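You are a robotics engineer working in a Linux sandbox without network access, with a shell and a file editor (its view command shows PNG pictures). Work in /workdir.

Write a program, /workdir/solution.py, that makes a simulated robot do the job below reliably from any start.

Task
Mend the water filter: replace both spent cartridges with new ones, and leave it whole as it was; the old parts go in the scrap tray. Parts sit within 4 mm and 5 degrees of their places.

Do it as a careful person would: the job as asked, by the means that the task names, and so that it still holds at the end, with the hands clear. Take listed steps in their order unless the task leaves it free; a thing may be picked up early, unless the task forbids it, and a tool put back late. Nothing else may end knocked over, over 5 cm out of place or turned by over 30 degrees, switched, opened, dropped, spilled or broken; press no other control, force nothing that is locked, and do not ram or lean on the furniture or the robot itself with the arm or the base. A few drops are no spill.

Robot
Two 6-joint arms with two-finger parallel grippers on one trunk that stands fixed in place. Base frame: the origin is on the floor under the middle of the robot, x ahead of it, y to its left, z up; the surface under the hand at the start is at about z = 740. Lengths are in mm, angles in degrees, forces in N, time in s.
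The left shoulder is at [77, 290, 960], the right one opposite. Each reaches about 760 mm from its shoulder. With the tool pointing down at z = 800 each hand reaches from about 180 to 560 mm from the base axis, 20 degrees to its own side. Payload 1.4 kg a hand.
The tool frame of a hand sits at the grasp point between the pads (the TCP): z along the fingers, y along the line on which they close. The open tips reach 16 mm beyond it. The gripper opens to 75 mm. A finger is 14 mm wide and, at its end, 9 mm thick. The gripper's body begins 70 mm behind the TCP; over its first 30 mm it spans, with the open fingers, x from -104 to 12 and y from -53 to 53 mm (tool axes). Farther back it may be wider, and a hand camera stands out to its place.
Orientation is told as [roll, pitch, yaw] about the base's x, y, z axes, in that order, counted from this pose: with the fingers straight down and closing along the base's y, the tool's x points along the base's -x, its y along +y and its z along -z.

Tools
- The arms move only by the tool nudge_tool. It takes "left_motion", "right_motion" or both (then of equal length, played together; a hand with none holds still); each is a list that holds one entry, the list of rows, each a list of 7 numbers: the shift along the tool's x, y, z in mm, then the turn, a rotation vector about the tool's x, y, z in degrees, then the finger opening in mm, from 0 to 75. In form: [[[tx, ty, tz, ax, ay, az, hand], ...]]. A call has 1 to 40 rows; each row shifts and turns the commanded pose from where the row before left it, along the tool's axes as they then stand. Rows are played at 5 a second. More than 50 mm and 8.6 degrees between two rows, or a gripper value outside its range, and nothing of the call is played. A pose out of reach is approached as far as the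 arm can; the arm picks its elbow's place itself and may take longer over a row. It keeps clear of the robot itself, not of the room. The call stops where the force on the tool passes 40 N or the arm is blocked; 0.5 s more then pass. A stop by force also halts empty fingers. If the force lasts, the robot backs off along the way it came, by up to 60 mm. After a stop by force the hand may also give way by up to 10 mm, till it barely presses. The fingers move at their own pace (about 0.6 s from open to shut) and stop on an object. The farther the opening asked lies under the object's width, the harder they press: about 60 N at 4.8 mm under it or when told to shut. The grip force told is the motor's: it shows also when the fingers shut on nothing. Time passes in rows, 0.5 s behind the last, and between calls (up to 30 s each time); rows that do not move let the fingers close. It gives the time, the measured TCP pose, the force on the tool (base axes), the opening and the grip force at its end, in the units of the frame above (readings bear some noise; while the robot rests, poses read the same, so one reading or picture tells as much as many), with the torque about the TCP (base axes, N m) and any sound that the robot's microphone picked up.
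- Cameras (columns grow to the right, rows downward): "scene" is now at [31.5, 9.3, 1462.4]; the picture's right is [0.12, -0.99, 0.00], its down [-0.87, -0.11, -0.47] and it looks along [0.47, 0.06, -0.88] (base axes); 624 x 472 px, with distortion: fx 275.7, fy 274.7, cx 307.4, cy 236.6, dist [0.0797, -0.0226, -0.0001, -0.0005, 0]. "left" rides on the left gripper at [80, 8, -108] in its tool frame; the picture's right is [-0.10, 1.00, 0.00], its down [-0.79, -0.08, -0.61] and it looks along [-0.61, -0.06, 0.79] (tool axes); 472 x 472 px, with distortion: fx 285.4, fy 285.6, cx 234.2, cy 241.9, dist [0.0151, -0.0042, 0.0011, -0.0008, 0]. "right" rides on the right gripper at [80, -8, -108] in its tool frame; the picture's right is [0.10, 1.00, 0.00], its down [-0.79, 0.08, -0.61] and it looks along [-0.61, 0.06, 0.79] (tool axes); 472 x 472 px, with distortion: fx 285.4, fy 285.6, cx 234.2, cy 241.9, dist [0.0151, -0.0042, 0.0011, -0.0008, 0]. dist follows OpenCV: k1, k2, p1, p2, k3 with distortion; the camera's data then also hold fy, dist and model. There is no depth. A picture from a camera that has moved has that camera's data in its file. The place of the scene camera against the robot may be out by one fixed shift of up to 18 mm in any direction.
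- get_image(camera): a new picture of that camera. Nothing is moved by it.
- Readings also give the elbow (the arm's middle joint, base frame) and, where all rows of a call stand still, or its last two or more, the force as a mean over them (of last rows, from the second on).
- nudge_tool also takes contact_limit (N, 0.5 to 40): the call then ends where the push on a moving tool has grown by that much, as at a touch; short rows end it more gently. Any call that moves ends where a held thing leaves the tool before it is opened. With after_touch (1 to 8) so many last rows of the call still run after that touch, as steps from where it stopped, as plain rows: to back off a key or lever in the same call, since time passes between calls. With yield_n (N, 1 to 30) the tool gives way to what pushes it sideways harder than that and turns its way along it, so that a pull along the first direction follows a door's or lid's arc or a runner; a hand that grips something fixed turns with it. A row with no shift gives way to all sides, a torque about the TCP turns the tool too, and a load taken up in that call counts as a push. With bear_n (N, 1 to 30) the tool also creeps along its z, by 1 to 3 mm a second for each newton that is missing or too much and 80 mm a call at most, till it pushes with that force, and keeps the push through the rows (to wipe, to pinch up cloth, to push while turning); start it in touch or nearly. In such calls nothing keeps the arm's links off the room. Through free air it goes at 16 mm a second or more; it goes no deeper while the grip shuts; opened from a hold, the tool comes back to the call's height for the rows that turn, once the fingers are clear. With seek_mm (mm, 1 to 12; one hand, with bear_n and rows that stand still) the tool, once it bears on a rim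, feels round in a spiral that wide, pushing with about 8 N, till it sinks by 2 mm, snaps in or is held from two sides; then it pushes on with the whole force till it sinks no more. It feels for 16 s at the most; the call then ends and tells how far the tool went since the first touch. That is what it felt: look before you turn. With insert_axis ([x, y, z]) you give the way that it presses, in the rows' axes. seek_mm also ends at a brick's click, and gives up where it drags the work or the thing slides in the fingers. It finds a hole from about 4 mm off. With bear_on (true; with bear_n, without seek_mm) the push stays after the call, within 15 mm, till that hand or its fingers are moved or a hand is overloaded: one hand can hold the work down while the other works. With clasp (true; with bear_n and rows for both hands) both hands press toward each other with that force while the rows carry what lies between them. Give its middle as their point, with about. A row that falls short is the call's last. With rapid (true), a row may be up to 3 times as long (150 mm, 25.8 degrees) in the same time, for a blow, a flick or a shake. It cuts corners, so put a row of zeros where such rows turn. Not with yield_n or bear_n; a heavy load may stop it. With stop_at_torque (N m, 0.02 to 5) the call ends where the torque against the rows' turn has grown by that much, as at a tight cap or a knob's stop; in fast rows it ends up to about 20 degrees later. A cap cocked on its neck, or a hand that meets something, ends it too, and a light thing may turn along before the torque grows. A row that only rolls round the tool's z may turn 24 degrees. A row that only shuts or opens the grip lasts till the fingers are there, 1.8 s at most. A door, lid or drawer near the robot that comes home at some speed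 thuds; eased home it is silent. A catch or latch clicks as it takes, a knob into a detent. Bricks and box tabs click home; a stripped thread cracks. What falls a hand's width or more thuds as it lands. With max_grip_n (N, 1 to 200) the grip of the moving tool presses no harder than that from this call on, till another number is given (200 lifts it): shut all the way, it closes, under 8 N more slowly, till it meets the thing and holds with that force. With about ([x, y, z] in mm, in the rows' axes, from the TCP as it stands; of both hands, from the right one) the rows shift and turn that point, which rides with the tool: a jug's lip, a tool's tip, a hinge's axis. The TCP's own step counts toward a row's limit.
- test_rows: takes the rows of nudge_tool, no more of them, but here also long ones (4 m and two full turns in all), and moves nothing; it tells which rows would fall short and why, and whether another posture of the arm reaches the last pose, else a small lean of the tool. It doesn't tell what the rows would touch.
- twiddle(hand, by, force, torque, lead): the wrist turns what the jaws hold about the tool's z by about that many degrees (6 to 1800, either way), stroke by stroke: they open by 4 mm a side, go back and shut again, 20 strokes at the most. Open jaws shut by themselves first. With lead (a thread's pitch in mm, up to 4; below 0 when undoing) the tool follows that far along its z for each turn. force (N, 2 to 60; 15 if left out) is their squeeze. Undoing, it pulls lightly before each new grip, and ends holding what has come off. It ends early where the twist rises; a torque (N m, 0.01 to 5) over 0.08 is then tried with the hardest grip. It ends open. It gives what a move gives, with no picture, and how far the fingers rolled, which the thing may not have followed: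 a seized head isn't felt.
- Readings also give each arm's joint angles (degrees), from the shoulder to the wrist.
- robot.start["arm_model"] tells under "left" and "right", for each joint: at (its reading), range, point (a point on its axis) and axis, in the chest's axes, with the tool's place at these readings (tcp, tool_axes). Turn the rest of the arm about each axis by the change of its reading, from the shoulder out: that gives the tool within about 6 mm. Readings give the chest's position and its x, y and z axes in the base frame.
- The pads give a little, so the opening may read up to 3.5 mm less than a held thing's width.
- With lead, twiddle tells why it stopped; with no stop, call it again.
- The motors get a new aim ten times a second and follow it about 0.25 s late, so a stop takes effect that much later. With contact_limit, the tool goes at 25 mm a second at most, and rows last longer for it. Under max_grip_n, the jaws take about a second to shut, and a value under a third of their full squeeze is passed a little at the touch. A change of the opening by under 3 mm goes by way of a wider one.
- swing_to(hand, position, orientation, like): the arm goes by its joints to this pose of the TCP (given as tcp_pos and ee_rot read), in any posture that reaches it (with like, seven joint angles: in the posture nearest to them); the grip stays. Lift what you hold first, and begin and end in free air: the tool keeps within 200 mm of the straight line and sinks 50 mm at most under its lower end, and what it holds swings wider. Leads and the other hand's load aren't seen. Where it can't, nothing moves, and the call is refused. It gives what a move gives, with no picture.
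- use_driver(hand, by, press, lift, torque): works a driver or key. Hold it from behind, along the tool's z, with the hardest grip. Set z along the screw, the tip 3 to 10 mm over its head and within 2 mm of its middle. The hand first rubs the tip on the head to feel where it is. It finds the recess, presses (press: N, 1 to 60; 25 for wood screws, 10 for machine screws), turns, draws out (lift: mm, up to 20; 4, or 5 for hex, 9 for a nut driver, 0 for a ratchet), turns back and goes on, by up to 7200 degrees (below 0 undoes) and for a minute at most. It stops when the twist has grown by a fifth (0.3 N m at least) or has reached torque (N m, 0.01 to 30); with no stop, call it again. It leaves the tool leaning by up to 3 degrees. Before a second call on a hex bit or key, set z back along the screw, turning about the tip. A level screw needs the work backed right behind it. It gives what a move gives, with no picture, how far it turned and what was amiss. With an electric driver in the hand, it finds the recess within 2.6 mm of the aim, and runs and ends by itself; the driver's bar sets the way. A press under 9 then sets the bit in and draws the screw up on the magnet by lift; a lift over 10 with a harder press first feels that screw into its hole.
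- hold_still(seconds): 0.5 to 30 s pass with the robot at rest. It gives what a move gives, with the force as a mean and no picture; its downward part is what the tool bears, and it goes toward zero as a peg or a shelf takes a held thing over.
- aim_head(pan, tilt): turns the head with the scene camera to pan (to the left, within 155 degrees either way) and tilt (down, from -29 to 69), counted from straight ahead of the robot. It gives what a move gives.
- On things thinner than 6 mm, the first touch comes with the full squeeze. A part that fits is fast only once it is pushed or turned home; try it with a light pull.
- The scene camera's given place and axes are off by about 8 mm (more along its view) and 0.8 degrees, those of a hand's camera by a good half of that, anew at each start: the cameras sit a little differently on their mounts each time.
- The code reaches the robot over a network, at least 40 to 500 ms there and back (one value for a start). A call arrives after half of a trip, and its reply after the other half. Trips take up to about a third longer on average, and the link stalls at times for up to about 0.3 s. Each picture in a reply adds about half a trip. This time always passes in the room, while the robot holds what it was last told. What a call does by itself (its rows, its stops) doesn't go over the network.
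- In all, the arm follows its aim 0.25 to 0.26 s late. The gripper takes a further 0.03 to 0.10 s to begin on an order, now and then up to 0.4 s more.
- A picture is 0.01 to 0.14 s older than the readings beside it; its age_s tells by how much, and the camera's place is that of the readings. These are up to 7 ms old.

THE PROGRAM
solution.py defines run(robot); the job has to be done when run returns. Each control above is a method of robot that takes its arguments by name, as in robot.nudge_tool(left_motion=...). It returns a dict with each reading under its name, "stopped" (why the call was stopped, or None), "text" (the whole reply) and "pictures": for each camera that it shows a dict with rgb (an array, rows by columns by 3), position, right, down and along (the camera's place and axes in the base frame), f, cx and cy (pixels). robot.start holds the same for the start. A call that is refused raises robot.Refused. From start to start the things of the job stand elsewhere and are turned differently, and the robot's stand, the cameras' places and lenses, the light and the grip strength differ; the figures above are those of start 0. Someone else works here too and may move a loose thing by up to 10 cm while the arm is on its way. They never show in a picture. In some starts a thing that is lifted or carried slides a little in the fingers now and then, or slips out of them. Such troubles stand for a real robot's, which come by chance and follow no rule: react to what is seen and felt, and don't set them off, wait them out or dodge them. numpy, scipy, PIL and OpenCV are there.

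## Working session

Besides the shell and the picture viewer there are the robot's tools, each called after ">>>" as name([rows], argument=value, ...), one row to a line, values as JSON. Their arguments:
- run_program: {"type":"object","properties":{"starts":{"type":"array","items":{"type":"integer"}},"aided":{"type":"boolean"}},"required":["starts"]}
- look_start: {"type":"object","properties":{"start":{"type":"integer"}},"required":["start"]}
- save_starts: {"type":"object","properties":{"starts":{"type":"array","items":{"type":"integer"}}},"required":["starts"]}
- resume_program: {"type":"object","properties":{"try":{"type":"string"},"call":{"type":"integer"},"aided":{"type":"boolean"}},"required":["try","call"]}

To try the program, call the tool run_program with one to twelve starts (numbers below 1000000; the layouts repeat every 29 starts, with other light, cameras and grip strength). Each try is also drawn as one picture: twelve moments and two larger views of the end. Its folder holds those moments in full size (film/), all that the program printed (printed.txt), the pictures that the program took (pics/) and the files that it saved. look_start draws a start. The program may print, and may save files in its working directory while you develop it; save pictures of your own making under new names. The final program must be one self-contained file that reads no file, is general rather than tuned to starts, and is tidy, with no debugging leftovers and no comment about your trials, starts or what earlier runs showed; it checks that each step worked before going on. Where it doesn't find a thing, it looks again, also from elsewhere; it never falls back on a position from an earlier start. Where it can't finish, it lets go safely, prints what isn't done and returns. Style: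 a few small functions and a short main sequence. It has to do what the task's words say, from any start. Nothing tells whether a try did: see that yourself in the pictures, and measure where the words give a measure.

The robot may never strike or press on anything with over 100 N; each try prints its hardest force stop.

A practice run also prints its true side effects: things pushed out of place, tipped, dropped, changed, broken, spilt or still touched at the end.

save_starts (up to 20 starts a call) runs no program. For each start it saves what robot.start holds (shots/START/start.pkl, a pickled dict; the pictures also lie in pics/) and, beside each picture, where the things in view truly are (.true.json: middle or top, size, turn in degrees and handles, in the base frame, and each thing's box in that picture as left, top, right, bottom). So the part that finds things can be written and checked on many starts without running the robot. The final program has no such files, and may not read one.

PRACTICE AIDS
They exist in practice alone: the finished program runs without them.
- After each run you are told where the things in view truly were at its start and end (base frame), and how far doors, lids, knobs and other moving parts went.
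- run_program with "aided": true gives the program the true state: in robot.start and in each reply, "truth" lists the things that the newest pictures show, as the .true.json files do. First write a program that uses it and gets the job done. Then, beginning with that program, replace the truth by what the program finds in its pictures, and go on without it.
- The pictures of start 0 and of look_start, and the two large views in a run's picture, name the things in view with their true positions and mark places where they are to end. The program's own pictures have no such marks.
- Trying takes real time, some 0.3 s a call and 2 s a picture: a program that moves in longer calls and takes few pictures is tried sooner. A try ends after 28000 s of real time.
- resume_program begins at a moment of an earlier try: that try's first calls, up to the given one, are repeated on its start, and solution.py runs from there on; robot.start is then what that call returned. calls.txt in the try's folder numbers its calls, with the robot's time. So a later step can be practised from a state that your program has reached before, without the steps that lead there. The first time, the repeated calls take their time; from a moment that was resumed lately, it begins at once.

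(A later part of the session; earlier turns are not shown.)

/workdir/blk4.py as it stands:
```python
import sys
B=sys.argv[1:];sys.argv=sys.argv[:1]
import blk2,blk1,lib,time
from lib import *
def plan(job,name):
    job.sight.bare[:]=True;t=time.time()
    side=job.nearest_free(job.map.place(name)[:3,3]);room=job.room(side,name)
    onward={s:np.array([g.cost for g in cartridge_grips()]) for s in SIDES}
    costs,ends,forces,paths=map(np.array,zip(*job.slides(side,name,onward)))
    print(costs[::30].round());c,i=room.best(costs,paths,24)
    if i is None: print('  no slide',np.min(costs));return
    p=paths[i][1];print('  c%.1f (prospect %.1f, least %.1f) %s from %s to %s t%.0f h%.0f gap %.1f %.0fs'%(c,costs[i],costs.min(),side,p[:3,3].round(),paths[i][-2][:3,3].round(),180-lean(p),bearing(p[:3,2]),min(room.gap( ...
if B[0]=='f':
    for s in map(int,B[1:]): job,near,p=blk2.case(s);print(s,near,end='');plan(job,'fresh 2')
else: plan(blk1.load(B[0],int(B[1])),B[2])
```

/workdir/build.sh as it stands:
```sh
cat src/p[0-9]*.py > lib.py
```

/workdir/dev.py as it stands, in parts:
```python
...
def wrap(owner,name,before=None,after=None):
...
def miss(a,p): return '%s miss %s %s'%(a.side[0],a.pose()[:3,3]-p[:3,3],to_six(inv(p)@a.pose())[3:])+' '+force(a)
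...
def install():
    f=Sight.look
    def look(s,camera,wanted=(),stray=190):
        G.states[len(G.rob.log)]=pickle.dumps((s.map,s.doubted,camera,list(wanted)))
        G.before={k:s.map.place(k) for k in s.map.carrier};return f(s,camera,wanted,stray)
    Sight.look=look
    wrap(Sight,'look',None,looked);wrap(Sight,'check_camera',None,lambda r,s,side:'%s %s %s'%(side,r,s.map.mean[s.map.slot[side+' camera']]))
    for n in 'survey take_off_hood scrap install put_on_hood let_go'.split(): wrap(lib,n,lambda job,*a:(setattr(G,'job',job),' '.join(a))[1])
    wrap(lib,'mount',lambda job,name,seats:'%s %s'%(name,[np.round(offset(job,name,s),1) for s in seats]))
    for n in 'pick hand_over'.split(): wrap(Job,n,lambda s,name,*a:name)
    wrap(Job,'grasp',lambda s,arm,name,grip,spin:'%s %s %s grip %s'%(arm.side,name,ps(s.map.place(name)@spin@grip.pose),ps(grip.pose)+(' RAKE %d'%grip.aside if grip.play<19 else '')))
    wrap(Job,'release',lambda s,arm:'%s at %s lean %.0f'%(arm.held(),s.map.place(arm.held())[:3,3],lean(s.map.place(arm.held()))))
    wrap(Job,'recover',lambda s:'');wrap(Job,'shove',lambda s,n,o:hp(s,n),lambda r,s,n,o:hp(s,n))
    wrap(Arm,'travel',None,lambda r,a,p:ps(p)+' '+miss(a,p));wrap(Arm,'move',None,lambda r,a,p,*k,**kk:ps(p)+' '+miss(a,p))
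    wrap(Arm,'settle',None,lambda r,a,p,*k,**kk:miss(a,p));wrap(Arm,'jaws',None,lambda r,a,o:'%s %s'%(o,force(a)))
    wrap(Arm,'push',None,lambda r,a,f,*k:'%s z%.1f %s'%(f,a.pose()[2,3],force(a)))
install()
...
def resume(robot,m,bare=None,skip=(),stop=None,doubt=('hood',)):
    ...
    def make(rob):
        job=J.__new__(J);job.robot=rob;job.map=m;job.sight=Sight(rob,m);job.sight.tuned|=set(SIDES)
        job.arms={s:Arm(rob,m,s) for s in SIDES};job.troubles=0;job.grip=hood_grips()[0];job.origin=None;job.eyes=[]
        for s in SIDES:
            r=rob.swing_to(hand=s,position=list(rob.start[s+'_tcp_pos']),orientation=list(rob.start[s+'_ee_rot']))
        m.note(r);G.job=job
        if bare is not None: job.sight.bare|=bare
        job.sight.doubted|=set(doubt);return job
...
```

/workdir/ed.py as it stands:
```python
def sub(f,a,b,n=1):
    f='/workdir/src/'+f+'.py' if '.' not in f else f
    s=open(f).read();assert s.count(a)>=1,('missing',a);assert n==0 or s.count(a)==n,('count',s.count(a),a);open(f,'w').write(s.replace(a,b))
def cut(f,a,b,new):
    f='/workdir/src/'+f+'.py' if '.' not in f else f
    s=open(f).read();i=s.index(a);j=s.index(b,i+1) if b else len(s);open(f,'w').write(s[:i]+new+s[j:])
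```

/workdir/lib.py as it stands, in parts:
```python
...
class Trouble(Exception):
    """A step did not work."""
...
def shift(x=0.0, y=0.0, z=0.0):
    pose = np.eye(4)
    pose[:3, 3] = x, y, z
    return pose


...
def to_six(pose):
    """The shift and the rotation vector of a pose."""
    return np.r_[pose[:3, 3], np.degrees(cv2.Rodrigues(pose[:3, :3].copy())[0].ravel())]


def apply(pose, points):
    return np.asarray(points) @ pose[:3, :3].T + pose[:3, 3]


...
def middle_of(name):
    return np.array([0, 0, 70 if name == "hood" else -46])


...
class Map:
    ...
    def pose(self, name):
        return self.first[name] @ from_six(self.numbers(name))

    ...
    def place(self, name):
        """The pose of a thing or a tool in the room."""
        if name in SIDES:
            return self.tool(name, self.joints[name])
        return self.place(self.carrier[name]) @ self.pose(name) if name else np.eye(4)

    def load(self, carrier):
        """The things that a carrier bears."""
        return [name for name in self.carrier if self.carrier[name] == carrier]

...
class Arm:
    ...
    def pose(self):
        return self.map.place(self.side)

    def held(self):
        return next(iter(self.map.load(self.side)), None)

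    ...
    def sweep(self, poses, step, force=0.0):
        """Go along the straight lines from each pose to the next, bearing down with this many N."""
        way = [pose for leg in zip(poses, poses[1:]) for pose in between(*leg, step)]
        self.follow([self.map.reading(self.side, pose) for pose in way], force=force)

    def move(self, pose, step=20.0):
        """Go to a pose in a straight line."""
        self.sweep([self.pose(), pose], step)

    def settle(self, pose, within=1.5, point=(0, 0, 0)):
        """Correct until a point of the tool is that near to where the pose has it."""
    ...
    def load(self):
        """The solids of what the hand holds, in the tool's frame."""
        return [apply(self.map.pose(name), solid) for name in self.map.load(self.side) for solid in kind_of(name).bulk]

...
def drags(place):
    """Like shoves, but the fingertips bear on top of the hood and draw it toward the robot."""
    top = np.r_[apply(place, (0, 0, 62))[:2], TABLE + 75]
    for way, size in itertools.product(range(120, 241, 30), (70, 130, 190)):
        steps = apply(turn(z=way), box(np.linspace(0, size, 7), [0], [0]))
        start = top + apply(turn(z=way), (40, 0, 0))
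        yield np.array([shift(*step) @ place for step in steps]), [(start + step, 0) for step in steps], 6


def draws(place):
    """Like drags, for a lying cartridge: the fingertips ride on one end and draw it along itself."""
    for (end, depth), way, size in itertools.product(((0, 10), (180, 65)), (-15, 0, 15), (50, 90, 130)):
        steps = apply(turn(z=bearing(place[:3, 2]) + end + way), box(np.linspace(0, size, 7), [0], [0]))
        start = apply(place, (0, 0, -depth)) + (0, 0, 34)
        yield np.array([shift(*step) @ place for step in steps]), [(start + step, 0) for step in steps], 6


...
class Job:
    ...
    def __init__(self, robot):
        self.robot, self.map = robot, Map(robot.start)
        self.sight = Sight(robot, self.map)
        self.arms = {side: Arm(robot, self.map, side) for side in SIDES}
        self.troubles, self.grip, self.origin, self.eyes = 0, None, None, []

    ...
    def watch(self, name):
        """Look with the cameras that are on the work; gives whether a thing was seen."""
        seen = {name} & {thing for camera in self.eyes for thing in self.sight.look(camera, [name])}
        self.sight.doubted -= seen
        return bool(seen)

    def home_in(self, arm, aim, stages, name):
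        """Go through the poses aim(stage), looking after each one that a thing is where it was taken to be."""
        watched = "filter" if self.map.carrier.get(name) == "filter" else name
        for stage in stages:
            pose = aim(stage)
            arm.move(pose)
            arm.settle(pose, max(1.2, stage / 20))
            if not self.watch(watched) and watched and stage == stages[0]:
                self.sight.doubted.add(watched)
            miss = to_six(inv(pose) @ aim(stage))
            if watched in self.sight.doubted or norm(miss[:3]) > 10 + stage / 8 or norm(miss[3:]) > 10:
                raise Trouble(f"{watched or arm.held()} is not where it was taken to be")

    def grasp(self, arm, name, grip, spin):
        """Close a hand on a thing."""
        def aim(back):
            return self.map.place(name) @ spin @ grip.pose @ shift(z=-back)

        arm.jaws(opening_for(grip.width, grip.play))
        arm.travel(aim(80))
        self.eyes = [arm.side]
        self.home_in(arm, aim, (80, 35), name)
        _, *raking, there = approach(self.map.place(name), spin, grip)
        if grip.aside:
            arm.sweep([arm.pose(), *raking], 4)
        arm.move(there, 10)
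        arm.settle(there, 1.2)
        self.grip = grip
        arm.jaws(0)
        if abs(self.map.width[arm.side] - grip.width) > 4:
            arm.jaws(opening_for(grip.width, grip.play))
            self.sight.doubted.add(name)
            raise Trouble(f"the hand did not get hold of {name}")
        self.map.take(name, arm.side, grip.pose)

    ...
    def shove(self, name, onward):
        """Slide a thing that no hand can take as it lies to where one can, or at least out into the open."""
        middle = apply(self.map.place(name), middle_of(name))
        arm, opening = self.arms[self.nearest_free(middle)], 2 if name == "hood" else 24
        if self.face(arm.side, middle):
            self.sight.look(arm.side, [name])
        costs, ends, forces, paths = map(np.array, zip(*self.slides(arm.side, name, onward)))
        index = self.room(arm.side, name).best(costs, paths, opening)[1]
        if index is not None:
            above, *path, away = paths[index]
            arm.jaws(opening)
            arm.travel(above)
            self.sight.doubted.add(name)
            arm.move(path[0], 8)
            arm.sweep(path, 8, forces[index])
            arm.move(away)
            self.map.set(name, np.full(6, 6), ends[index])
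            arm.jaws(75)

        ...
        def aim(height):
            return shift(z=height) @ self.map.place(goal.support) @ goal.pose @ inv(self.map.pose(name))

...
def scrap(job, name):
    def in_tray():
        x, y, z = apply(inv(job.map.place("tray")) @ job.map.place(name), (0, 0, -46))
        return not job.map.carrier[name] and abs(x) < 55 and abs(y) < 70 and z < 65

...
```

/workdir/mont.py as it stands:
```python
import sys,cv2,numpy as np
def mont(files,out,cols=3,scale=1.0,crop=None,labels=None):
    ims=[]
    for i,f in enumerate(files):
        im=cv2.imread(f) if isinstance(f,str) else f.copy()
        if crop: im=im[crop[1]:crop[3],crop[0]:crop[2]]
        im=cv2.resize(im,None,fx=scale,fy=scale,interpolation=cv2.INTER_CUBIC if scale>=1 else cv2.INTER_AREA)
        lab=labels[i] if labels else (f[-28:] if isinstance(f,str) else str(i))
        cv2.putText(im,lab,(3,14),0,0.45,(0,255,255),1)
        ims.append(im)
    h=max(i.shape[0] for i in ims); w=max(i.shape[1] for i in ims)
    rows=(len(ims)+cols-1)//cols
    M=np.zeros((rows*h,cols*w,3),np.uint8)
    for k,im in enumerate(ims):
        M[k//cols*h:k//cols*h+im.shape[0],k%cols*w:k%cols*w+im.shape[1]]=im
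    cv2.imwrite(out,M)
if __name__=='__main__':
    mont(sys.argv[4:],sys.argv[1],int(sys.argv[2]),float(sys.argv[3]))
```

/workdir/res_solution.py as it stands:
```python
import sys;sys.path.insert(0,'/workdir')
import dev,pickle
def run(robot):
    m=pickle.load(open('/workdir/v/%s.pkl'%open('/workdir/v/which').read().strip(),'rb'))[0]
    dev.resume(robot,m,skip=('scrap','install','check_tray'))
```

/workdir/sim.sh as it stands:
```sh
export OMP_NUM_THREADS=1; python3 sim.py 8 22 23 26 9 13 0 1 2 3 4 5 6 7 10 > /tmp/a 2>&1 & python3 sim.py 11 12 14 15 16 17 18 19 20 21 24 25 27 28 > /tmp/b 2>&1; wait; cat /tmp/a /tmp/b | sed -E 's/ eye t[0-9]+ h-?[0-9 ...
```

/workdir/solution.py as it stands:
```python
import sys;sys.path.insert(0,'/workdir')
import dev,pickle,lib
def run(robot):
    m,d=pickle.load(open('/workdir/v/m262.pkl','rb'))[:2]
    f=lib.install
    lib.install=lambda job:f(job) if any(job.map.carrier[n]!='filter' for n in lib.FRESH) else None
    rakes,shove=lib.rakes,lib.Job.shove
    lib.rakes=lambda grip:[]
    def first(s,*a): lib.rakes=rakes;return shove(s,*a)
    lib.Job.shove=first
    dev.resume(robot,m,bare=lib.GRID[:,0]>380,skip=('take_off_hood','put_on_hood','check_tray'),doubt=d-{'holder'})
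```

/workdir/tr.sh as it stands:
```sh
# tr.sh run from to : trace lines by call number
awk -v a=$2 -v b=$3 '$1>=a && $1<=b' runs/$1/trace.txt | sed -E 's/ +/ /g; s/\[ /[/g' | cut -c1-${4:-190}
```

```bash
cd /workdir && sh tr.sh 055_start262 4 66 150 | grep -v -E '=settle|recover|install' | sed "s/DOUBT {'spent 2'}//"; ls runs/055_start262/ov | head -20 | tr '\n' ' '
```

```text
 4 467 =travel (499,77,977 t25 h-27) l miss [-0.2 -0.5 1.3] [0. -0.2 -0. ] F[-6 4 -3] w74.9
 5 467 =look left fir let fr2(-4,79,-25|130)  ERR fresh2(-4,-2,2|4)
 5 467 pick fresh 2
 5 467 shove [588. 62.3 764.2] h84 l94
 6 473 =travel (522,92,918 t25 h-24) l miss [-2. -1.7 -0.8] [0.1 0.2 0.1] F[-1 0 0] w74.9
 7 473 =look left fir let fr2  ERR fresh2(-3,-2,0|3)
 8 505 =jaws 24 F[-3 1 -2] w23.8
 9 507 =travel (589,102,846 t33 h-55) l miss [-3.1 1.8 -0.3] [-0.3 0. -0.3] F[-8 1 -1] w23.8
 10 510 =move (589,102,791 t33 h-55) l miss [2.8 -0.8 6.1] [-0.7 -0.6 0.4] F[-3 1 2] w23.9
 12 517 =move (566,230,846 t33 h-55) l miss [-1. -1.5 -6.3] [0.2 0.5 -0.1] F[2 -1 0] w23.8
 13 519 =jaws 75 F[1 0 -1] w74.5
 13 519 =shove [565.6 190.3 762.2] h85 l93
 13 519 TROUBLE no hand can take fresh 2
 18 526 =travel (498,247,914 t25 h-7) l miss [0.4 0.7 -2.5] [0. 0.2 0.1] F[0 0 -1] w74.5
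 19 526 =look left fir let fr2(14,-114,1|10)  ERR 
 19 526 pick fresh 2
 19 526 shove [572.1 77.8 760.4] h76 l89
 20 534 =travel (506,106,914 t25 h-23) l miss [-0.1 -2.9 1.5] [0.5 -0.1 0.3] F[-1 -1 0] w74.5
 21 534 =look left fir let fr2  ERR 
 22 566 =jaws 24 F[-2 1 -1] w24.0
 23 569 =travel (578,118,847 t33 h-64) l miss [-1.8 1.2 2.2] [-0.3 -0. -0.1] F[-4 1 0] w24.0
 24 572 =move (578,118,792 t33 h-64) l miss [2.6 -1.3 5. ] [-0.6 -0.5 0.2] F[-8 3 1] w24.1
 26 579 =move (574,248,847 t33 h-64) l miss [-2.7 -0.9 -6.5] [0.7 0.4 -0. ] F[-2 -1 -2] w24.0
 27 581 =jaws 75 F[5 0 0] w74.7
 27 581 =shove [568.3 208.2 760.9] h76 l89
 27 581 TROUBLE no hand can take fresh 2
 32 589 =travel (471,264,892 t40 h-5) l miss [-0.3 0.9 -3. ] [-0.1 0.4 0.1] F[1 1 0] w74.7
 33 589 =look left let fr2(11,-129,-0|1)  ERR 
 33 589 pick fresh 2
 33 589 shove [579.9 78.6 760.6] h78 l90
 34 598 =travel (514,107,915 t25 h-23) l miss [-0.9 0.6 -0.8] [0.2 -0.1 0.1] F[-6 2 -1] w74.7
 35 598 =look left fir let fr2  ERR 
 36 629 =jaws 24 F[-6 3 -2] w23.8
 37 632 =travel (585,118,847 t33 h-62) l miss [-1.4 -0.6 0.4] [-0.4 0.1 -0.3] F[-1 0 0] w23.8
 38 634 =move (585,118,792 t33 h-62) l miss [2.9 -2.3 5.4] [-0.6 -0.9 0.6] F[-1 0 2] w23.8
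 40 642 =move (579,248,847 t33 h-62) l miss [-2.3 -1. -7.1] [0.6 0.6 -0.2] F[4 0 -1] w23.8
 41 644 =jaws 75 F[3 0 -2] w74.7
 41 644 =shove [573.9 208.4 760.7] h78 l90
 41 644 TROUBLE no hand can take fresh 2
 46 651 =travel (513,261,915 t25 h-5) l miss [-1. 0.7 -2.4] [0.2 0.3 0.2] F[4 0 0] w74.7
 47 651 =look left let fr2(7,-108,1|3) DOUBT {'holder', 'spent 2'} ERR 
 47 651 pick fresh 2
 47 651 grasp left fresh 2 (584,125,766 t24 h-70) grip (-4,0,-22 t70 h0) RAKE 14
 48 657 =jaws 51 F[0 1 0] w50.7
 49 662 =travel (572,156,838 t24 h-70) l miss [0.1 0.5 1.5] [0.1 -0.3 0.3] F[1 0 0] w50.7
 50 664 =move (572,156,838 t24 h-70) l miss [-0.4 -0. 1.5] [0. -0.1 0.4] F[-2 1 0] w50.7
 51 664 =look left fir fr2 DOUBT {'holder', 'spent 2'} ERR 
 52 666 =move (580,138,797 t25 h-71) l miss [-0.6 1.5 0.8] [0.1 -0.3 -0.2] F[-3 0 1] w50.7
 53 666 =look left fir fr2 DOUBT {'holder', 'spent 2'} ERR 
 55 672 =move (571,128,765 t25 h-71) l miss [5. 1. 7.4] [1.3 -0.2 0.2] F[-5 1 1] w50.7
 63 684 =jaws 0 F[-2 0 1] w43.1
 64 687 =move (579,127,793 t26 h-67) l miss [-0.2 0.4 -10.8] [-0.1 -0.1 -0.3] F[5 1 -2] w43.1
 65 689 =move (579,127,823 t26 h-67) l miss [-11.1 1.6 -16.2] [-2.9 0.4 -1.4] F[6 0 -2] w43.1
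 66 689 =look left fir let fr2(-0,-4,-7|4)[in hand [-10.1 0.3 -16.9] l92] DOUBT {'holder', 'spent 2'} ERR 
003.jpg 005.jpg 007.jpg 019.jpg 021.jpg 033.jpg 035.jpg 047.jpg 051.jpg 053.jpg 066.jpg 077.jpg 078.jpg 082.jpg 083.jpg 086.jpg 087.jpg 100.jpg 101.jpg 
```

```bash
cd /workdir && python3 - <<'E'
import pickle,numpy as np
L=pickle.load(open('runs/055_start262/log.pkl','rb'))
for k in (9,10,11,12,23,24,25,26,38,39,40,54,55,56,57,58,59,60,61,62,63,64,65):
    n,kw,r=L[k];print(k,n,np.round(r['left_tcp_pos']),np.round(r['left_ee_rot']),np.round(r['left_wrist_force']),r['left_width'],len(kw['left_motion'][0]))
for k in (7,19,33,47,66):
    print(k,[(t['name'][:9],np.round(t['centre']).tolist()) for t in L[k][2]['truth'] if 'fresh' in t['name'] or 'holder' in t['name'] ])
E
python3 mont.py v/t.png 2 1 runs/055_start262/ov/007.jpg runs/055_start262/ov/021.jpg runs/055_start262/ov/047.jpg runs/055_start262/ov/066.jpg
```

```text
9 nudge_tool [588. 109. 844.] [ -1. -31. -54.] [-8.  1. -1.] 23.8 8
10 nudge_tool [594. 107. 795.] [ -0. -32. -54.] [-3.  1.  2.] 23.9 10
11 nudge_tool [549. 233. 761.] [ -5. -28. -52.] [ 3.  0. -1.] 23.8 21
12 nudge_tool [565. 232. 838.] [ -2. -31. -54.] [ 2. -1. -0.] 23.8 8
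23 nudge_tool [578. 124. 847.] [ -1. -31. -63.] [-4.  1. -0.] 24.0 9
24 nudge_tool [583. 121. 795.] [ -1. -32. -63.] [-8.  3.  1.] 24.1 11
25 nudge_tool [555. 253. 764.] [ -6. -28. -60.] [1. 0. 0.] 24.0 21
26 nudge_tool [572. 249. 839.] [ -2. -31. -63.] [-2. -1. -2.] 24.0 8
38 nudge_tool [590. 120. 795.] [ -0. -32. -62.] [-1. -0.  2.] 23.8 10
39 nudge_tool [560. 253. 767.] [ -6. -28. -60.] [-3. -0.  0.] 23.8 22
40 nudge_tool [577. 249. 838.] [ -2. -31. -61.] [ 4. -0. -1.] 23.8 8
54 nudge_tool [575. 137. 782.] [-15.  20.  69.] [ 8.  0. -1.] 50.7 12
55 nudge_tool [579. 130. 773.] [-15.  20.  68.] [-5.  1.  1.] 50.7 5
56 nudge_tool [579. 130. 772.] [-15.  20.  69.] [-5.  0.  2.] 50.7 4
57 nudge_tool [579. 130. 772.] [-15.  20.  69.] [-6.  1.  2.] 50.7 4
58 nudge_tool [579. 129. 771.] [-15.  20.  68.] [-11.   1.   1.] 50.7 4
59 nudge_tool [579. 129. 771.] [-15.  20.  69.] [-4.  1.  2.] 50.7 4
60 nudge_tool [579. 129. 768.] [-15.  20.  68.] [4. 1. 2.] 50.5 4
61 nudge_tool [579. 128. 768.] [-15.  20.  68.] [2. 0. 1.] 50.5 4
62 nudge_tool [579. 128. 768.] [-15.  20.  68.] [2. 1. 1.] 50.5 4
63 nudge_tool [582. 128. 768.] [-16.  20.  68.] [-2.  0.  1.] 43.1 4
64 nudge_tool [582. 128. 782.] [-16.  20.  69.] [ 5.  1. -2.] 43.1 7
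65 nudge_tool [570. 130. 807.] [-12.  20.  70.] [ 6.  0. -2.] 43.1 9
7 [('fresh car', [488.0, 9.0, 825.0]), ('fresh car', [593.0, 66.0, 762.0]), ('cartridge', [525.0, 251.0, 751.0])]
19 [('fresh car', [488.0, 9.0, 825.0]), ('fresh car', [574.0, 81.0, 762.0]), ('cartridge', [517.0, 261.0, 751.0])]
33 [('fresh car', [488.0, 9.0, 825.0]), ('fresh car', [582.0, 81.0, 762.0]), ('cartridge', [516.0, 263.0, 751.0])]
47 [('fresh car', [488.0, 9.0, 825.0]), ('fresh car', [581.0, 104.0, 762.0]), ('cartridge', [516.0, 263.0, 751.0])]
66 [('fresh car', [488.0, 9.0, 825.0]), ('fresh car', [566.0, 103.0, 799.0]), ('cartridge', [516.0, 263.0, 751.0])]
```

View /workdir/v/t.png

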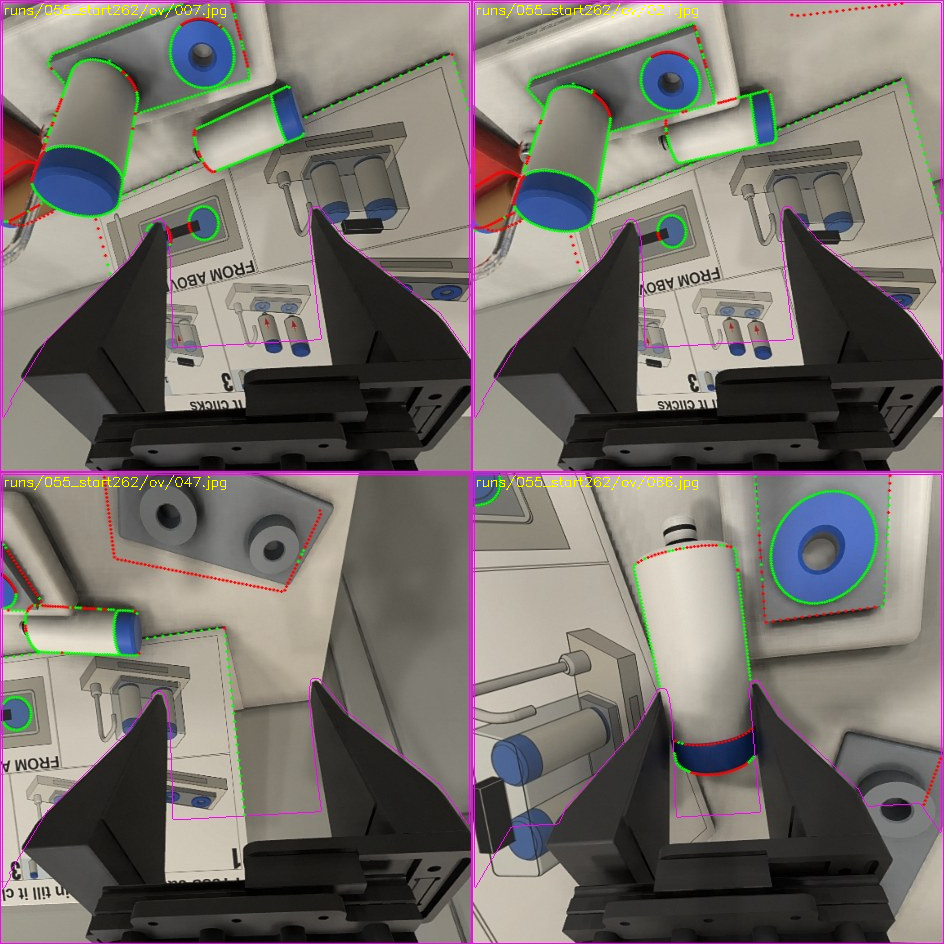

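```bash
cd /workdir && python3 - <<'E'
from ed import *
sub('p8','((0, 10), (180, 65))','((0, 25), (180, 50))')
sub('p8','''        yield np.array([shift(*step) @ place for step in steps]), [(start + step, 0) for step in steps], 6


def delivery''','''        yield np.array([shift(*step) @ place for step in steps]), [(start + step, 0) for step in steps], 8


def delivery''')
sub('p8','''            above, *path, away = paths[index]
''','''            above, *path, _ = paths[index]
''')
sub('p8','''            arm.sweep(path, 8, forces[index])
            arm.move(away)
''','''            arm.slide(path, forces[index])
            arm.move(shift(z=above[2, 3] - arm.pose()[2, 3]) @ arm.pose())
''')
sub('p7','''    def move(self, pose, step=20.0):''','''    def slide(self, poses, force):
        """Bear down at the first pose and go through the others, till the fingertips sink off what they bear on."""
        for start, end in zip(poses[:1] + poses, poses):
            self.sweep([start, end], 8, force)
            if self.pose()[2, 3] < end[2, 3] - 14:
                return

    def move(self, pose, step=20.0):''')
s=open('dev.py').read()
s=s.replace("    wrap(Arm,'push',","    wrap(Arm,'slide',lambda a,p,f:'');wrap(Arm,'sweep',None,lambda r,a,p,*k,**kk:miss(a,p[-1])) if os.path.exists('/workdir/v/sweeps') else 0\n    wrap(Arm,'push',")
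open('dev.py','w').write(s)
E
touch v/sweeps; sh build.sh; python3 blk4.py 053_start262 47 'fresh 2'
```

```text
 47    0  =look left fir let fr2 DOUBT {'spent 2'} ERR 
[27. inf inf 49. 50. 23. 52. inf inf inf inf inf 51. 53. inf 49. 51. inf]
  c26.2 (prospect 23.5, least 23.5) left from [565.  40. 792.] to [597. 166. 792.] t33 h-64 gap 5.1 15s
```

>>> resume_program(try="052_start262", call=216, aided=true)

```text
start 262: the program ran to its end; ended at 659 s after 91 calls; force stops 0; side effects: none; picture: runs/056_start262/film.png
truly, at the start (base frame, mm): water filter middle [487.0, 25.0, 828.0], turned -103.0 degrees; filter hood middle [497.0, 45.0, 839.0], turned -103.0 degrees; fresh cartridge middle [422.0, 289.0, 794.0], turned 37.0 degrees; fresh cartridge middle [565.0, 150.0, 762.0], turned 48.0 degrees; spent cartridge middle [505.0, 81.0, 825.0], turned -103.0 degrees; spent cartridge middle [489.0, 9.0, 825.0], turned -103.0 degrees; filter scrap top [485.0, -190.0, 744.0], turned -90.0 degrees; scrap tray middle [485.0, -190.0, 755.0], turned -90.0 degrees; cartridge holder middle [525.0, 250.0, 751.0], turned -114.0 degrees; filter leaflet middle [712.0, 29.0, 873.0], turned -92.0 degrees
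truly, at the end (base frame, mm): water filter middle [487.0, 25.0, 828.0], turned -103.0 degrees; filter hood middle [568.0, -516.0, 809.0], turned -120.0 degrees; fresh cartridge middle [488.0, 9.0, 825.0], turned -51.0 degrees; fresh cartridge middle [504.0, 81.0, 825.0], turned 118.0 degrees; spent cartridge middle [543.0, -189.0, 766.0], turned -179.0 degrees; spent cartridge middle [432.0, -174.0, 766.0], turned 178.0 degrees; filter scrap top [485.0, -187.0, 744.0], turned -91.0 degrees; scrap tray middle [485.0, -187.0, 755.0], turned -91.0 degrees; cartridge holder middle [525.0, 251.0, 751.0], turned -114.0 degrees
19 no hand can take fresh 2;
calls 92 t 659.1 cpu 52
```

```bash
cd /workdir && sh tr.sh 056_start262 4 48 150 | grep -v -E '=settle|recover|install' | sed "s/DOUBT {'spent 2'}//" | awk '!/=sweep/ || ($1>=11 && $1<=17)'
```

```text
 4 466 =travel (499,77,977 t25 h-27) l miss [-0.8 0. 0.6] [0. -0.2 -0. ] F[-8 4 -4] w74.9
 5 466 =look left fir let fr2(-6,81,-23|133)  ERR 
 5 466 pick fresh 2
 5 466 shove [588.9 63.5 762.2] h88 l89
 6 471 =travel (523,93,916 t25 h-24) l miss [-1. -2.5 -0.2] [0.1 0.1 0.1] F[-2 1 0] w74.9
 7 471 =look left fir let fr2  ERR 
 8 504 =jaws 24 F[2 0 1] w23.8
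 9 506 =travel (586,89,848 t33 h-52) l miss [-3.8 1.7 -0.4] [-0.2 -0. -0.2] F[-6 2 0] w23.8
 10 508 =move (586,89,793 t33 h-52) l miss [0.7 -0.5 5.7] [-0.4 -0.6 -0.1] F[1 -1 1] w23.9
 10 508 slide 
 11 510 =sweep l miss [4.3 0.5 3.1] [-1. -0.7 0.4] F[3 -2 8] w24.0
 12 512 =sweep l miss [8.6 -11.1 2.8] [-0.6 -2.9 1.9] F[1 -1 7] w23.7
 13 514 =sweep l miss [4.9 -16.7 3.7] [0.6 -3. 1.7] F[4 -3 8] w23.7
 14 515 =sweep l miss [5.1 -16.4 3.5] [0.6 -2.9 1.8] F[2 -2 7] w23.7
 15 517 =sweep l miss [5.9 -15.7 3.6] [0.4 -2.7 1.7] F[0 -3 7] w23.7
 16 519 =sweep l miss [6.4 -15. 3.6] [0.5 -2.9 1.9] F[2 -2 7] w23.7
 17 520 =sweep l miss [6.9 -15.2 3.5] [0.5 -2.8 2. ] F[1 -3 6] w23.7
 18 522 =move (573,161,848 t36 h-53) l miss [0.1 -2. -3.5] [0.4 -0.1 -0.1] F[5 -1 0] w23.7
 19 525 =jaws 75 F[0 0 0] w74.7
 19 525 =shove [568.6 151.4 762.1] h88 l89
 19 525 TROUBLE no hand can take fresh 2
 24 533 =travel (463,221,893 t40 h-11) l miss [-0.1 1.1 -1.4] [-0.1 0.4 0. ] F[2 0 0] w74.7
 25 533 =look left fir(-2,2,0|0) let(-2,2,0|0) hor(-2,1,-0|0) fr2(13,-14,2|4)  ERR fresh2(-6,2,1|-2)
 25 533 pick fresh 2
 25 533 grasp left fresh 2 (584,133,768 t27 h-57) grip (-4,0,-50 t65 h0)
 26 540 =jaws 62 F[1 1 -1] w61.6
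 27 546 =travel (564,164,839 t27 h-57) l miss [-0.5 -1.5 0.6] [0.2 -0.4 0.5] F[-2 0 1] w61.6
 28 547 =move (564,164,839 t27 h-57) l miss [-1.1 -1.6 0.6] [0. -0.4 0.3] F[-6 -1 0] w61.6
 29 547 =look left fir fr2(6,-4,-3|3)  ERR 
 30 550 =move (582,144,797 t27 h-67) l miss [1.6 2.5 2.4] [0.3 -0.3 -0.2] F[-6 -1 0] w61.6
 35 556 =look left fir fr2  ERR 
 36 559 =move (588,129,765 t27 h-68) l miss [1.8 1.7 7. ] [0.4 0. 0.1] F[-7 1 2] w61.7
 44 571 =jaws 0 F[-5 2 4] w42.6
 45 574 =move (588,127,791 t27 h-69) l miss [-7.1 0.4 -20.7] [-2. -0.1 -0.7] F[4 0 -2] w42.6
 46 576 =move (588,127,821 t27 h-69) l miss [-5.3 -0.3 -18.5] [-1.7 -0.1 -0.6] F[-3 1 -2] w42.6
 47 576 =look left fir fr2(-0,1,-2|0)[in hand [-5.6 0.2 -50.6] l89]  ERR 
 48 585 =travel (498,85,874 t65 h-58) l miss [-4.4 1.3 -16.3] [0.3 1.1 -0.9] F[1 1 -1] w42.6
```

```bash
cd /workdir; cat fuzz3.py; diff fuzz3.py fuzz4.py; head -3 runs/049_start209/trace.txt; wc -l runs/049_start209/calls.txt; cat runs/049_start209/printed.txt | tail -2; ls runs | grep start209
```

```text
"""kinematic test: a hood that lies on its side"""
from fuzz import *
def trial(seed):
    P=layout(seed);g=np.random.default_rng(seed+999);t=P['tray'][:3,3];n='hood'
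    def G_(p): return min(gap(blk(n,p),blk(b,P[b])) for b in P)
    while 1:
        h=g.uniform(-180,180) if g.random()<.5 else g.choice([-30,150,180,0])+g.normal(0,20)
        p=shift(*t+(g.uniform(-80,130),g.uniform(-380,-130) if g.random()<.5 else g.uniform(-190,-130),29.3))@turn(z=h+90)@turn(x=90)@shift(z=-65)
        if p[1,0]>0: p=p@turn(z=180)
        if G_(p)>0: break
    sim.true_poses=lambda i:P
    def run(robot):
        job=lib.Job(robot);job.sight.look('scene')
        for a in job.arms.values(): a.rest()
        job.map.set('hood',np.zeros(6),p);job.sight.bare&=~((abs(GRID[:,0]-t[0])<86)&(abs(GRID[:,1]-t[1])<71))
        job.sight.bare|=(GRID[:,0]>t[0]-130)&(GRID[:,0]<t[0]+260)&(GRID[:,1]<t[1]-72)
        d=lambda p:'%s h%.0f'%(apply(p,(0,0,65))[:2].round(),bearing(p[:3,2]))
        job.notes.append('seed %d tray %s at %s:'%(seed,t[:2],d(p)))
        job.map.set('spent 1',np.zeros(6),shift(*t+(-40,46,26))@turn(x=-90))
        for k in range(8):
            job.troubles=k+1;job.sight.doubted.clear()
            try: (put_on_hood if seed%2 else park_hood)(job);job.notes.append('OK%d'%k);break
            except Trouble as e: job.notes.append('[%s]'%(d(job.map.place('hood')) if 'no hand' in str(e) else e))
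        else: job.notes.append('FAIL');return
        if seed%2==0:
            for k in range(9):
                job.troubles=k
                try: put_on_hood(job);job.notes.append('ON%d'%k);break
                except Trouble as e: job.notes.append('x')
            else: job.notes.append('FAIL')
    lib.run=run;sim.main(0)
for s in (range(int(A[1]),int(A[2])) if A[0]=='r' else map(int,A)): trial(s)
7,8c7,8
<         h=g.uniform(-180,180) if g.random()<.5 else g.choice([-30,150,180,0])+g.normal(0,20)
<         p=shift(*t+(g.uniform(-80,130),g.uniform(-380,-130) if g.random()<.5 else g.uniform(-190,-130),29.3))@turn(z=h+90)@turn(x=90)@shift(z=-65)
---
>         h=g.uniform(-180,180) if g.random()<.5 else g.normal(-30,30)
>         p=shift(*t+(g.uniform(100,250),g.uniform(-380,-100),29.3))@turn(z=h+90)@turn(x=90)@shift(z=-65)
16c16
<         job.sight.bare|=(GRID[:,0]>t[0]-130)&(GRID[:,0]<t[0]+260)&(GRID[:,1]<t[1]-72)
---
>         job.sight.bare|=(GRID[:,0]>t[0]-130)&(GRID[:,0]<t[0]+330)&(GRID[:,1]<t[1]-72)
  3  603  =look scene fir sp1 sp2(-8,13,-4|2) try let hor fr2(-7,16,0|11) DOUBT {'hood'} ERR spent2(6,-0,-2|1)
  3  603  take_off_hood 
  4  606   =travel (498,-477,1026 t25 h-22) r miss [ 1.3 -0.  -5.2] [-0.3  0.6 -0.2] F[ 1 -1  0] w75.0
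430 runs/049_start209/calls.txt
13 no hand can take hood; 27 no hand can take hood; 41 no hand can take hood;
calls 138 t 865.4 cpu 30
043_start209
044_start209
045_start209
046_start209
047_start209
048_start209
049_start209
```

```bash
cd /workdir && rm v/sweeps; echo m209b > v/which; cp res_solution.py solution.py; tail -n +260 runs/049_start209/calls.txt | sed -n '1,2p;30,36p' | tr '\n' ';'; (export OMP_NUM_THREADS=1; python3 fuzz3.py r 0 20 > /tmp/f3 2>&1; python3 fuzz4.py r 0 12 > /tmp/f4 2>&1) > /dev/null 2>&1 &
```

```text
260 537.1 s swing_to;261 538.3 s hold_still;289 590.7 s swing_to;290 592.0 s hold_still;291 592.9 s swing_to;292 594.4 s nudge_tool;293 601.3 s nudge_tool;294 602.2 s swing_to;295 603.1 s swing_to;
```

>>> resume_program(try="049_start209", call=293, aided=true)

```text
start 209: the program ran to its end; ended at 870 s after 136 calls; force stops 0; side effects: none; picture: runs/057_start209/film.png
truly, at the start (base frame, mm): water filter middle [468.0, -42.0, 828.0], turned -83.0 degrees; filter hood middle [470.0, -20.0, 839.0], turned -83.0 degrees; fresh cartridge middle [360.0, -31.0, 794.0], turned 28.0 degrees; fresh cartridge middle [389.0, 183.0, 794.0], turned -72.0 degrees; spent cartridge middle [466.0, 16.0, 825.0], turned -83.0 degrees; spent cartridge middle [474.0, -57.0, 825.0], turned -83.0 degrees; filter scrap top [435.0, -240.0, 744.0], turned -90.0 degrees; scrap tray middle [435.0, -240.0, 755.0], turned -90.0 degrees; cartridge holder middle [470.0, 200.0, 751.0], turned -90.0 degrees; filter leaflet middle [669.0, -89.0, 873.0], turned -89.0 degrees
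truly, at the end (base frame, mm): water filter middle [468.0, -42.0, 828.0], turned -83.0 degrees; filter hood middle [421.0, -433.0, 770.0], turned -66.0 degrees; fresh cartridge middle [458.0, 94.0, 762.0], turned -101.0 degrees; fresh cartridge middle [474.0, -58.0, 825.0], turned -156.0 degrees; spent cartridge middle [476.0, -228.0, 766.0], turned -179.0 degrees; spent cartridge middle [386.0, -230.0, 766.0], turned 1.0 degrees; filter scrap top [435.0, -240.0, 744.0], turned -90.0 degrees; scrap tray middle [435.0, -240.0, 755.0], turned -90.0 degrees; cartridge holder middle [470.0, 200.0, 751.0], turned -90.0 degrees
Gave up: hood is not where it was taken to be. Not done: take off the hood, scrap the first spent cartridge, scrap the second spent cartridge, fit the first new cartridge, fit the second new cartridge, put the hood back, check the tray.
19 no hand can take hood; 39 no hand can take hood; 59 no hand can take hood; 79 no hand can take hood; 89 hood is not where it was taken to be; 99 hood is not where it was taken to be; 109 hood is not where it was taken to be; 121 hood is not where it was taken to be; 131 hood is not where it was taken to be;
calls 137 t 870.4 cpu 54
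```

```bash
cd /workdir; grep -E 'shove|TROUBLE|=look|grasp' runs/057_start209/trace.txt | sed -E 's/ +/ /g' | cut -c1-130 | head -50; echo; grep -E 'shove|grasp' runs/049_start209/trace.txt | sed -E 's/ +/ /g' | cut -c1-130; cat /tmp/f3 /tmp/f4 | grep -o -E 'seed [0-9]+|FAIL|OK[0-9]|ON[0-9]|Error.*' | tr '\n' ' '
```

```text
 3 598 =look scene fir sp1 sp2(-10,15,-0|4) try let hor fr2(-7,16,0|11) DOUBT {'hood'} ERR spent2(4,1,-3|-5)
 5 602 =look right hod(15,-38,28|94) ERR 
 5 602 shove [ 658.1 -541.4 770.5] h4 l90
 7 609 =look right hod ERR 
 19 640 =shove [ 562.1 -377.6 770.7] h4 l90
 19 640 TROUBLE no hand can take hood
 25 647 =look right hod(6,-9,-0|1) let ERR 
 25 647 shove [ 568. -387.9 770.2] h3 l90
 27 652 =look right hod(2,-1,-1|0) let ERR 
 39 678 =shove [ 508.9 -423.7 768.9] h3 l90
 39 678 TROUBLE no hand can take hood
 45 685 =look right hod(15,8,1|1) let ERR 
 45 685 shove [ 524. -417.3 770.3] h2 l90
 47 690 =look right hod let ERR 
 59 715 =shove [ 454.4 -417.3 769.5] h2 l90
 59 715 TROUBLE no hand can take hood
 65 722 =look right hod(15,-1,1|1) let ERR 
 65 722 shove [ 469.2 -419. 770.3] h1 l90
 67 727 =look right sp1 hod try let ERR 
 79 754 =shove [ 425.9 -425.7 769.9] h26 l90
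 79 754 TROUBLE no hand can take hood
 85 762 =look right sp1 hod(-7,-1,-1|3) let DOUBT {'spent 2'} ERR 
 85 762 grasp right hood (480,-404,776 t1 h-112) grip (-0,-7,135 t90 h90)
 89 774 =look right DOUBT {'spent 2'} ERR 
 89 774 TROUBLE hood is not where it was taken to be
 95 785 =look right sp1 hod try let DOUBT {'spent 2'} ERR 
 95 785 grasp right hood (479,-404,776 t0 h-150) grip (-0,-7,135 t90 h90)
 99 794 =look right DOUBT {'spent 2'} ERR 
 99 794 TROUBLE hood is not where it was taken to be
105 805 =look right hod try let DOUBT {'spent 2'} ERR 
105 805 grasp right hood (479,-404,776 t0 h158) grip (-0,-7,135 t90 h90)
109 816 =look right DOUBT {'spent 2'} ERR 
109 816 TROUBLE hood is not where it was taken to be
115 827 =look right sp1 try let DOUBT {'spent 2', 'hood'} ERR 
117 832 =look right sp1 hod try let DOUBT {'spent 2'} ERR 
117 832 grasp right hood (479,-404,776 t0 h121) grip (-0,-7,135 t90 h90)
121 842 =look right DOUBT {'spent 2'} ERR 
121 842 TROUBLE hood is not where it was taken to be
127 851 =look right sp1 sp2(3,1,-6|6) hod try let ERR spent2(4,2,-4|1)
127 851 grasp right hood (479,-404,776 t0 h165) grip (-0,-7,135 t90 h90)
131 860 =look right ERR 
131 860 TROUBLE hood is not where it was taken to be

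 5 606 shove_hood [ 658.1 -544. 769.6] h-21 l89
 13 633 =shove_hood [ 561.9 -380.5 770.7] h-21 l90
 19 640 shove_hood [ 566.5 -388.3 769.6] h-22 l90
 27 663 =shove_hood [ 503.4 -501.4 768.6] h-22 l90
 33 670 shove_hood [ 511.7 -489.3 770.1] h-21 l90
 41 696 =shove_hood [ 441.3 -389.2 770.1] h-96 l90
 49 708 grasp right hood (435,-448,778 t14 h94) grip (-0,-7,137 t75 h90)
 81 766 grasp right hood (558,-559,881 t39 h-30) grip (-0,-4,140 t40 h90)
seed 0 OK1 ON0 seed 1 OK0 seed 2 OK2 ON0 seed 3 OK2 seed 4 OK0 ON0 seed 5 OK0 seed 6 OK1 ON0 seed 7 OK0 seed 8 OK1 ON0 seed 9 OK1 seed 10 OK0 ON0 seed 11 OK1 seed 12 OK1 ON0 seed 13 OK2 seed 14 OK1 ON0 seed 15 OK1 seed 16 OK1 ON0 seed 17 OK0 seed 18 OK0 ON0 seed 19 OK1 seed 0 OK2 ON0 seed 1 OK1 seed 2 OK2 ON0 seed 3 FAIL seed 4 OK1 ON0 seed 5 OK0 seed 6 OK0 ON0 seed 7 OK1 seed 8 OK0 ON0 seed 9 OK1 seed 10 OK1 ON0 seed 11 OK1 
```

```bash
cd /workdir && python3 mont.py v/t.png 3 0.8 runs/057_start209/ov/085.jpg runs/057_start209/ov/089.jpg runs/057_start209/ov/099.jpg; sh tr.sh 057_start209 85 90 150; grep -h -A8 -E 'grasp .* hood .*t(90|75|50|40) h' runs/0[2-5]*/trace.txt | grep -E 'grasp .* hood .*z?t(90|75) h-?[0-9]+\)$' | sed -E 's/ +/ /g' | tail -20
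```

```text
 85 762 =look right sp1 hod(-7,-1,-1|3) let DOUBT {'spent 2'} ERR 
 85 762 pick hood
 85 762 grasp right hood (480,-404,776 t1 h-112) grip (-0,-7,135 t90 h90)
 86 767 =jaws 75 F[0 0 0] w75.5
 87 772 =travel (480,-403,856 t1 h-112) r miss [-1. -2.6 0.3] [-0.2 -0.4 0.4] F[-1 0 0] w75.5
 88 774 =move (480,-403,856 t1 h-112) r miss [-0.8 -0.7 0.4] [-0.2 -0.2 0.2] F[-2 0 -1] w75.5
 88 774 =settle r miss [-0.8 -0.7 0.4] [-0.2 -0.2 0.2] F[-2 0 -1] w75.5
 89 774 =look right DOUBT {'spent 2'} ERR 
 89 774 TROUBLE hood is not where it was taken to be
 89 774 recover 
 49 708 grasp right hood (435,-448,778 t14 h94) grip (-0,-7,137 t75 h90)
 85 762 grasp right hood (480,-404,776 t1 h-112) grip (-0,-7,135 t90 h90)
 95 785 grasp right hood (479,-404,776 t0 h-150) grip (-0,-7,135 t90 h90)
105 805 grasp right hood (479,-404,776 t0 h158) grip (-0,-7,135 t90 h90)
117 832 grasp right hood (479,-404,776 t0 h121) grip (-0,-7,135 t90 h90)
127 851 grasp right hood (479,-404,776 t0 h165) grip (-0,-7,135 t90 h90)
```

View /workdir/v/t.png

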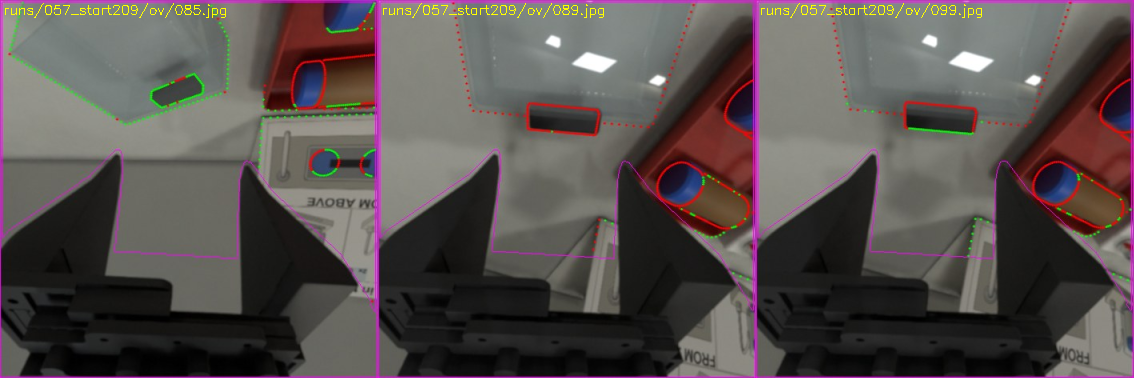

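```bash
cd /workdir && python3 - <<'E'
from ed import *
cut('p8','    def home_in(','    def grasp(','''    def home_in(self, arm, aim, stages, name):
        """Go through the poses aim(stage), looking after each one that a thing is where it was taken to be.

        One that was missed on the last approach, and then found in the same place, merely shows badly from there.
        """
        watched = "filter" if self.map.carrier.get(name) == "filter" else name
        obscure, self.missed = norm(self.map.place(watched)[:3, 3] - self.missed) < 8, np.inf
        for stage in stages:
            pose = aim(stage)
            arm.move(pose)
            arm.settle(pose, max(1.2, stage / 20))
            if not self.watch(watched) and watched and stage == stages[0]:
                self.sight.doubted.add(watched)
            if obscure:
                self.sight.doubted.discard(watched)
            if watched in self.sight.doubted:
                self.missed = self.map.place(watched)[:3, 3]
            miss = to_six(inv(pose) @ aim(stage))
            if watched in self.sight.doubted or norm(miss[:3]) > 10 + stage / 8 or norm(miss[3:]) > 10:
                raise Trouble(f"{watched or arm.held()} is not where it was taken to be")

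''')
sub('p8','self.troubles, self.grip, self.origin, self.eyes = 0, None, None, []','self.troubles, self.grip, self.origin, self.eyes, self.missed = 0, None, None, [], np.inf')
sub('p9','''        x, y, z = apply(inv(job.map.place("tray")) @ job.map.place(name), (0, 0, -46))''','''        x, y, z = apply(inv(job.map.place("tray")) @ job.map.place(name), middle_of(name))''')
sub('dev.py','job.origin=None;','job.origin=None;job.missed=np.inf;')
E
sh build.sh; awk 'length>120' lib.py; python3 -m pyflakes lib.py 2>/dev/null; cp /tmp/a /tmp/a_old 2>/dev/null; sh sim.sh | sort -n | cut -c1-200
```

```text
0 67s 1228 ho:rw13 30>30| sp:r 15 E>35| sp:r 35 E>15| fr:r 35 E>35| fr:lLOW 20 fr:r 84 E>15| ho:rw13 30 E>30|
1 47s 1197 ho:rw59 60>60| sp:rM 25 E>25| sp:r 35 E>15| fr:l 35 E>35| fr:lLOW 35 fr:r 66 E>45| ho:rw59 60 E>60|
2 46s 1188 ho:rw59 30>30| sp:r 15 E>35| sp:r 35 E>15| fr:l 35 E>35| fr:lLOW 34 fr:r 62 E>35| ho:rw59 30 E>30|
3 50s 1195 ho:rw59 30>30| sp:r 15 E>35| sp:r 35 E>15| fr:l 35 E>35| fr:lLOW 36 fr:r 62 E>35| ho:rw59 30 E>30|
4 34s 1072 ho:rw59 60>60| sp:rLOW 65 E>3| sp:r 45 E>45| fr:l 35 E>35| fr:l 35 E>35| ho:rw59 60 E>60|
5 43s 1108 ho:rw59 20>20| sp:r 15 E>35| sp:r 35 E>15| fr:l 35 E>35| fr:l 35 E>35| ho:rw59 20 E>20|
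6 30s 1081 ho:rw59 40>40| sp:r 15 E>35| sp:r 35 E>15| fr:l 35 E>35| fr:l 35 E>35| ho:rw59 40 E>40|
7 26s 1102 ho:rw59 40>40| sp:r 15 E>35| sp:r 35 E>15| fr:l 35 E>35| fr:l 35 E>35| ho:rw59 40 E>40|
8 34s 1140 ho:rw59 60>60| sp:rM 25 E>25| sp:r 35 E>15| fr:l 35 E>35| fr:l 45 E>45| ho:rw59 60 E>60|
9 36s 1083 ho:rw59 40>40| sp:r 15 E>35| sp:r 35 E>15| fr:l 35 E>35| fr:l 35 E>35| ho:rw59 40 E>40|
10 29s 1136 ho:rw59 30>30| sp:r 15 E>35| sp:r 35 E>15| fr:l 35 E>35| fr:r 35 E>35| ho:rw59 30 E>30|
11 36s 1064 ho:rw59 30>30| sp:r 15 E>35| sp:r 35 E>15| fr:l 35 E>35| fr:r 35 E>35| ho:rw59 30 E>30|
12 36s 1098 ho:rw59 50>50| sp:rM 25 E>25| sp:r 35 E>15| fr:l 35 E>35| fr:l 45 E>45| ho:rw59 50 E>50|
13 36s 1132 ho:rw59 30>30| sp:r 15 E>35| sp:r 35 E>15| fr:l 35 E>35| fr:l 35 E>35| ho:rw59 30 E>30|
14 42s 1105 ho:rw59 20>20| sp:r 15 E>35| sp:r 35 E>15| fr:l 35 E>35| fr:l 25 E>25| ho:rw59 20 E>20|
15 36s 1090 ho:rw59 30>30| sp:r 15 E>35| sp:r 35 E>15| fr:l 35 E>35| fr:l 35 E>35| ho:rw59 30 E>30|
16 34s 1121 ho:rw59 40>40| sp:r 15 E>35| sp:r 35 E>15| fr:l 35 E>35| fr:l 25 E>25| ho:rw59 40 E>40|
17 38s 1088 ho:rw59 30>30| sp:rM 35 E>15| sp:r 45 E>5| fr:r 35 E>35| fr:l 35 E>35| ho:rw59 30 E>30|
18 56s 1193 ho:rw59 30>30| sp:r 15 E>35| sp:r 25 E>37| fr:l 35 E>35| fr:lLOW 19 fr:r 46 E>25| ho:rw59 30 E>30|
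19 36s 1100 ho:rw13 40>40| sp:r 15 E>35| sp:r 35 E>15| fr:l 35 E>35| fr:l 35 E>35| ho:rw13 40 E>40|
20 43s 1146 ho:rw59 30>30| sp:r 15 E>35| sp:r 25 E>25| fr:l 35 E>35| fr:lLOW 29 E>65| ho:rw59 30 E>30|
21 48s 1194 ho:rw59 30>30| sp:rM 35 E>15| sp:r 35 E>15| fr:l 35 E>35| fr:lLOW 42 fr:r 62 E>35| ho:rw59 30 E>30|
22 28s 1081 ho:rw59 60>60| sp:rLOW 65 E>3| sp:r 45 E>45| fr:l 35 E>35| fr:lLOW 17 E>65| ho:rw59 60 E>60|
23 33s 1082 ho:rw59 50>50| sp:rM 25 E>25| sp:r 35 E>15| fr:l 35 E>35| fr:lLOW 21 E>65| ho:rw59 50 E>50|
24 33s 1074 ho:rw59 30>30| sp:r 15 E>35| sp:r 35 E>15| fr:l 35 E>35| fr:l 35 E>35| ho:rw59 30 E>30|
25 32s 1114 ho:rw13 30>30| sp:r 15 E>35| sp:r 35 E>15| fr:l 35 E>35| fr:l 35 E>35| ho:rw13 30 E>30|
26 27s 1114 ho:rw59 40>40| sp:r 15 E>35| sp:r 35 E>15| fr:l 35 E>35| fr:l 45 E>45| ho:rw59 40 E>40|
27 33s 1106 ho:rw59 30>30| sp:r 15 E>35| sp:r 45 E>5| fr:l 35 E>35| fr:r 35 E>35| ho:rw59 30 E>30|
28 32s 1076 ho:rw59 30>30| sp:r 15 E>35| sp:r 35 E>15| fr:l 35 E>35| fr:l 35 E>35| ho:rw59 30 E>30|
```

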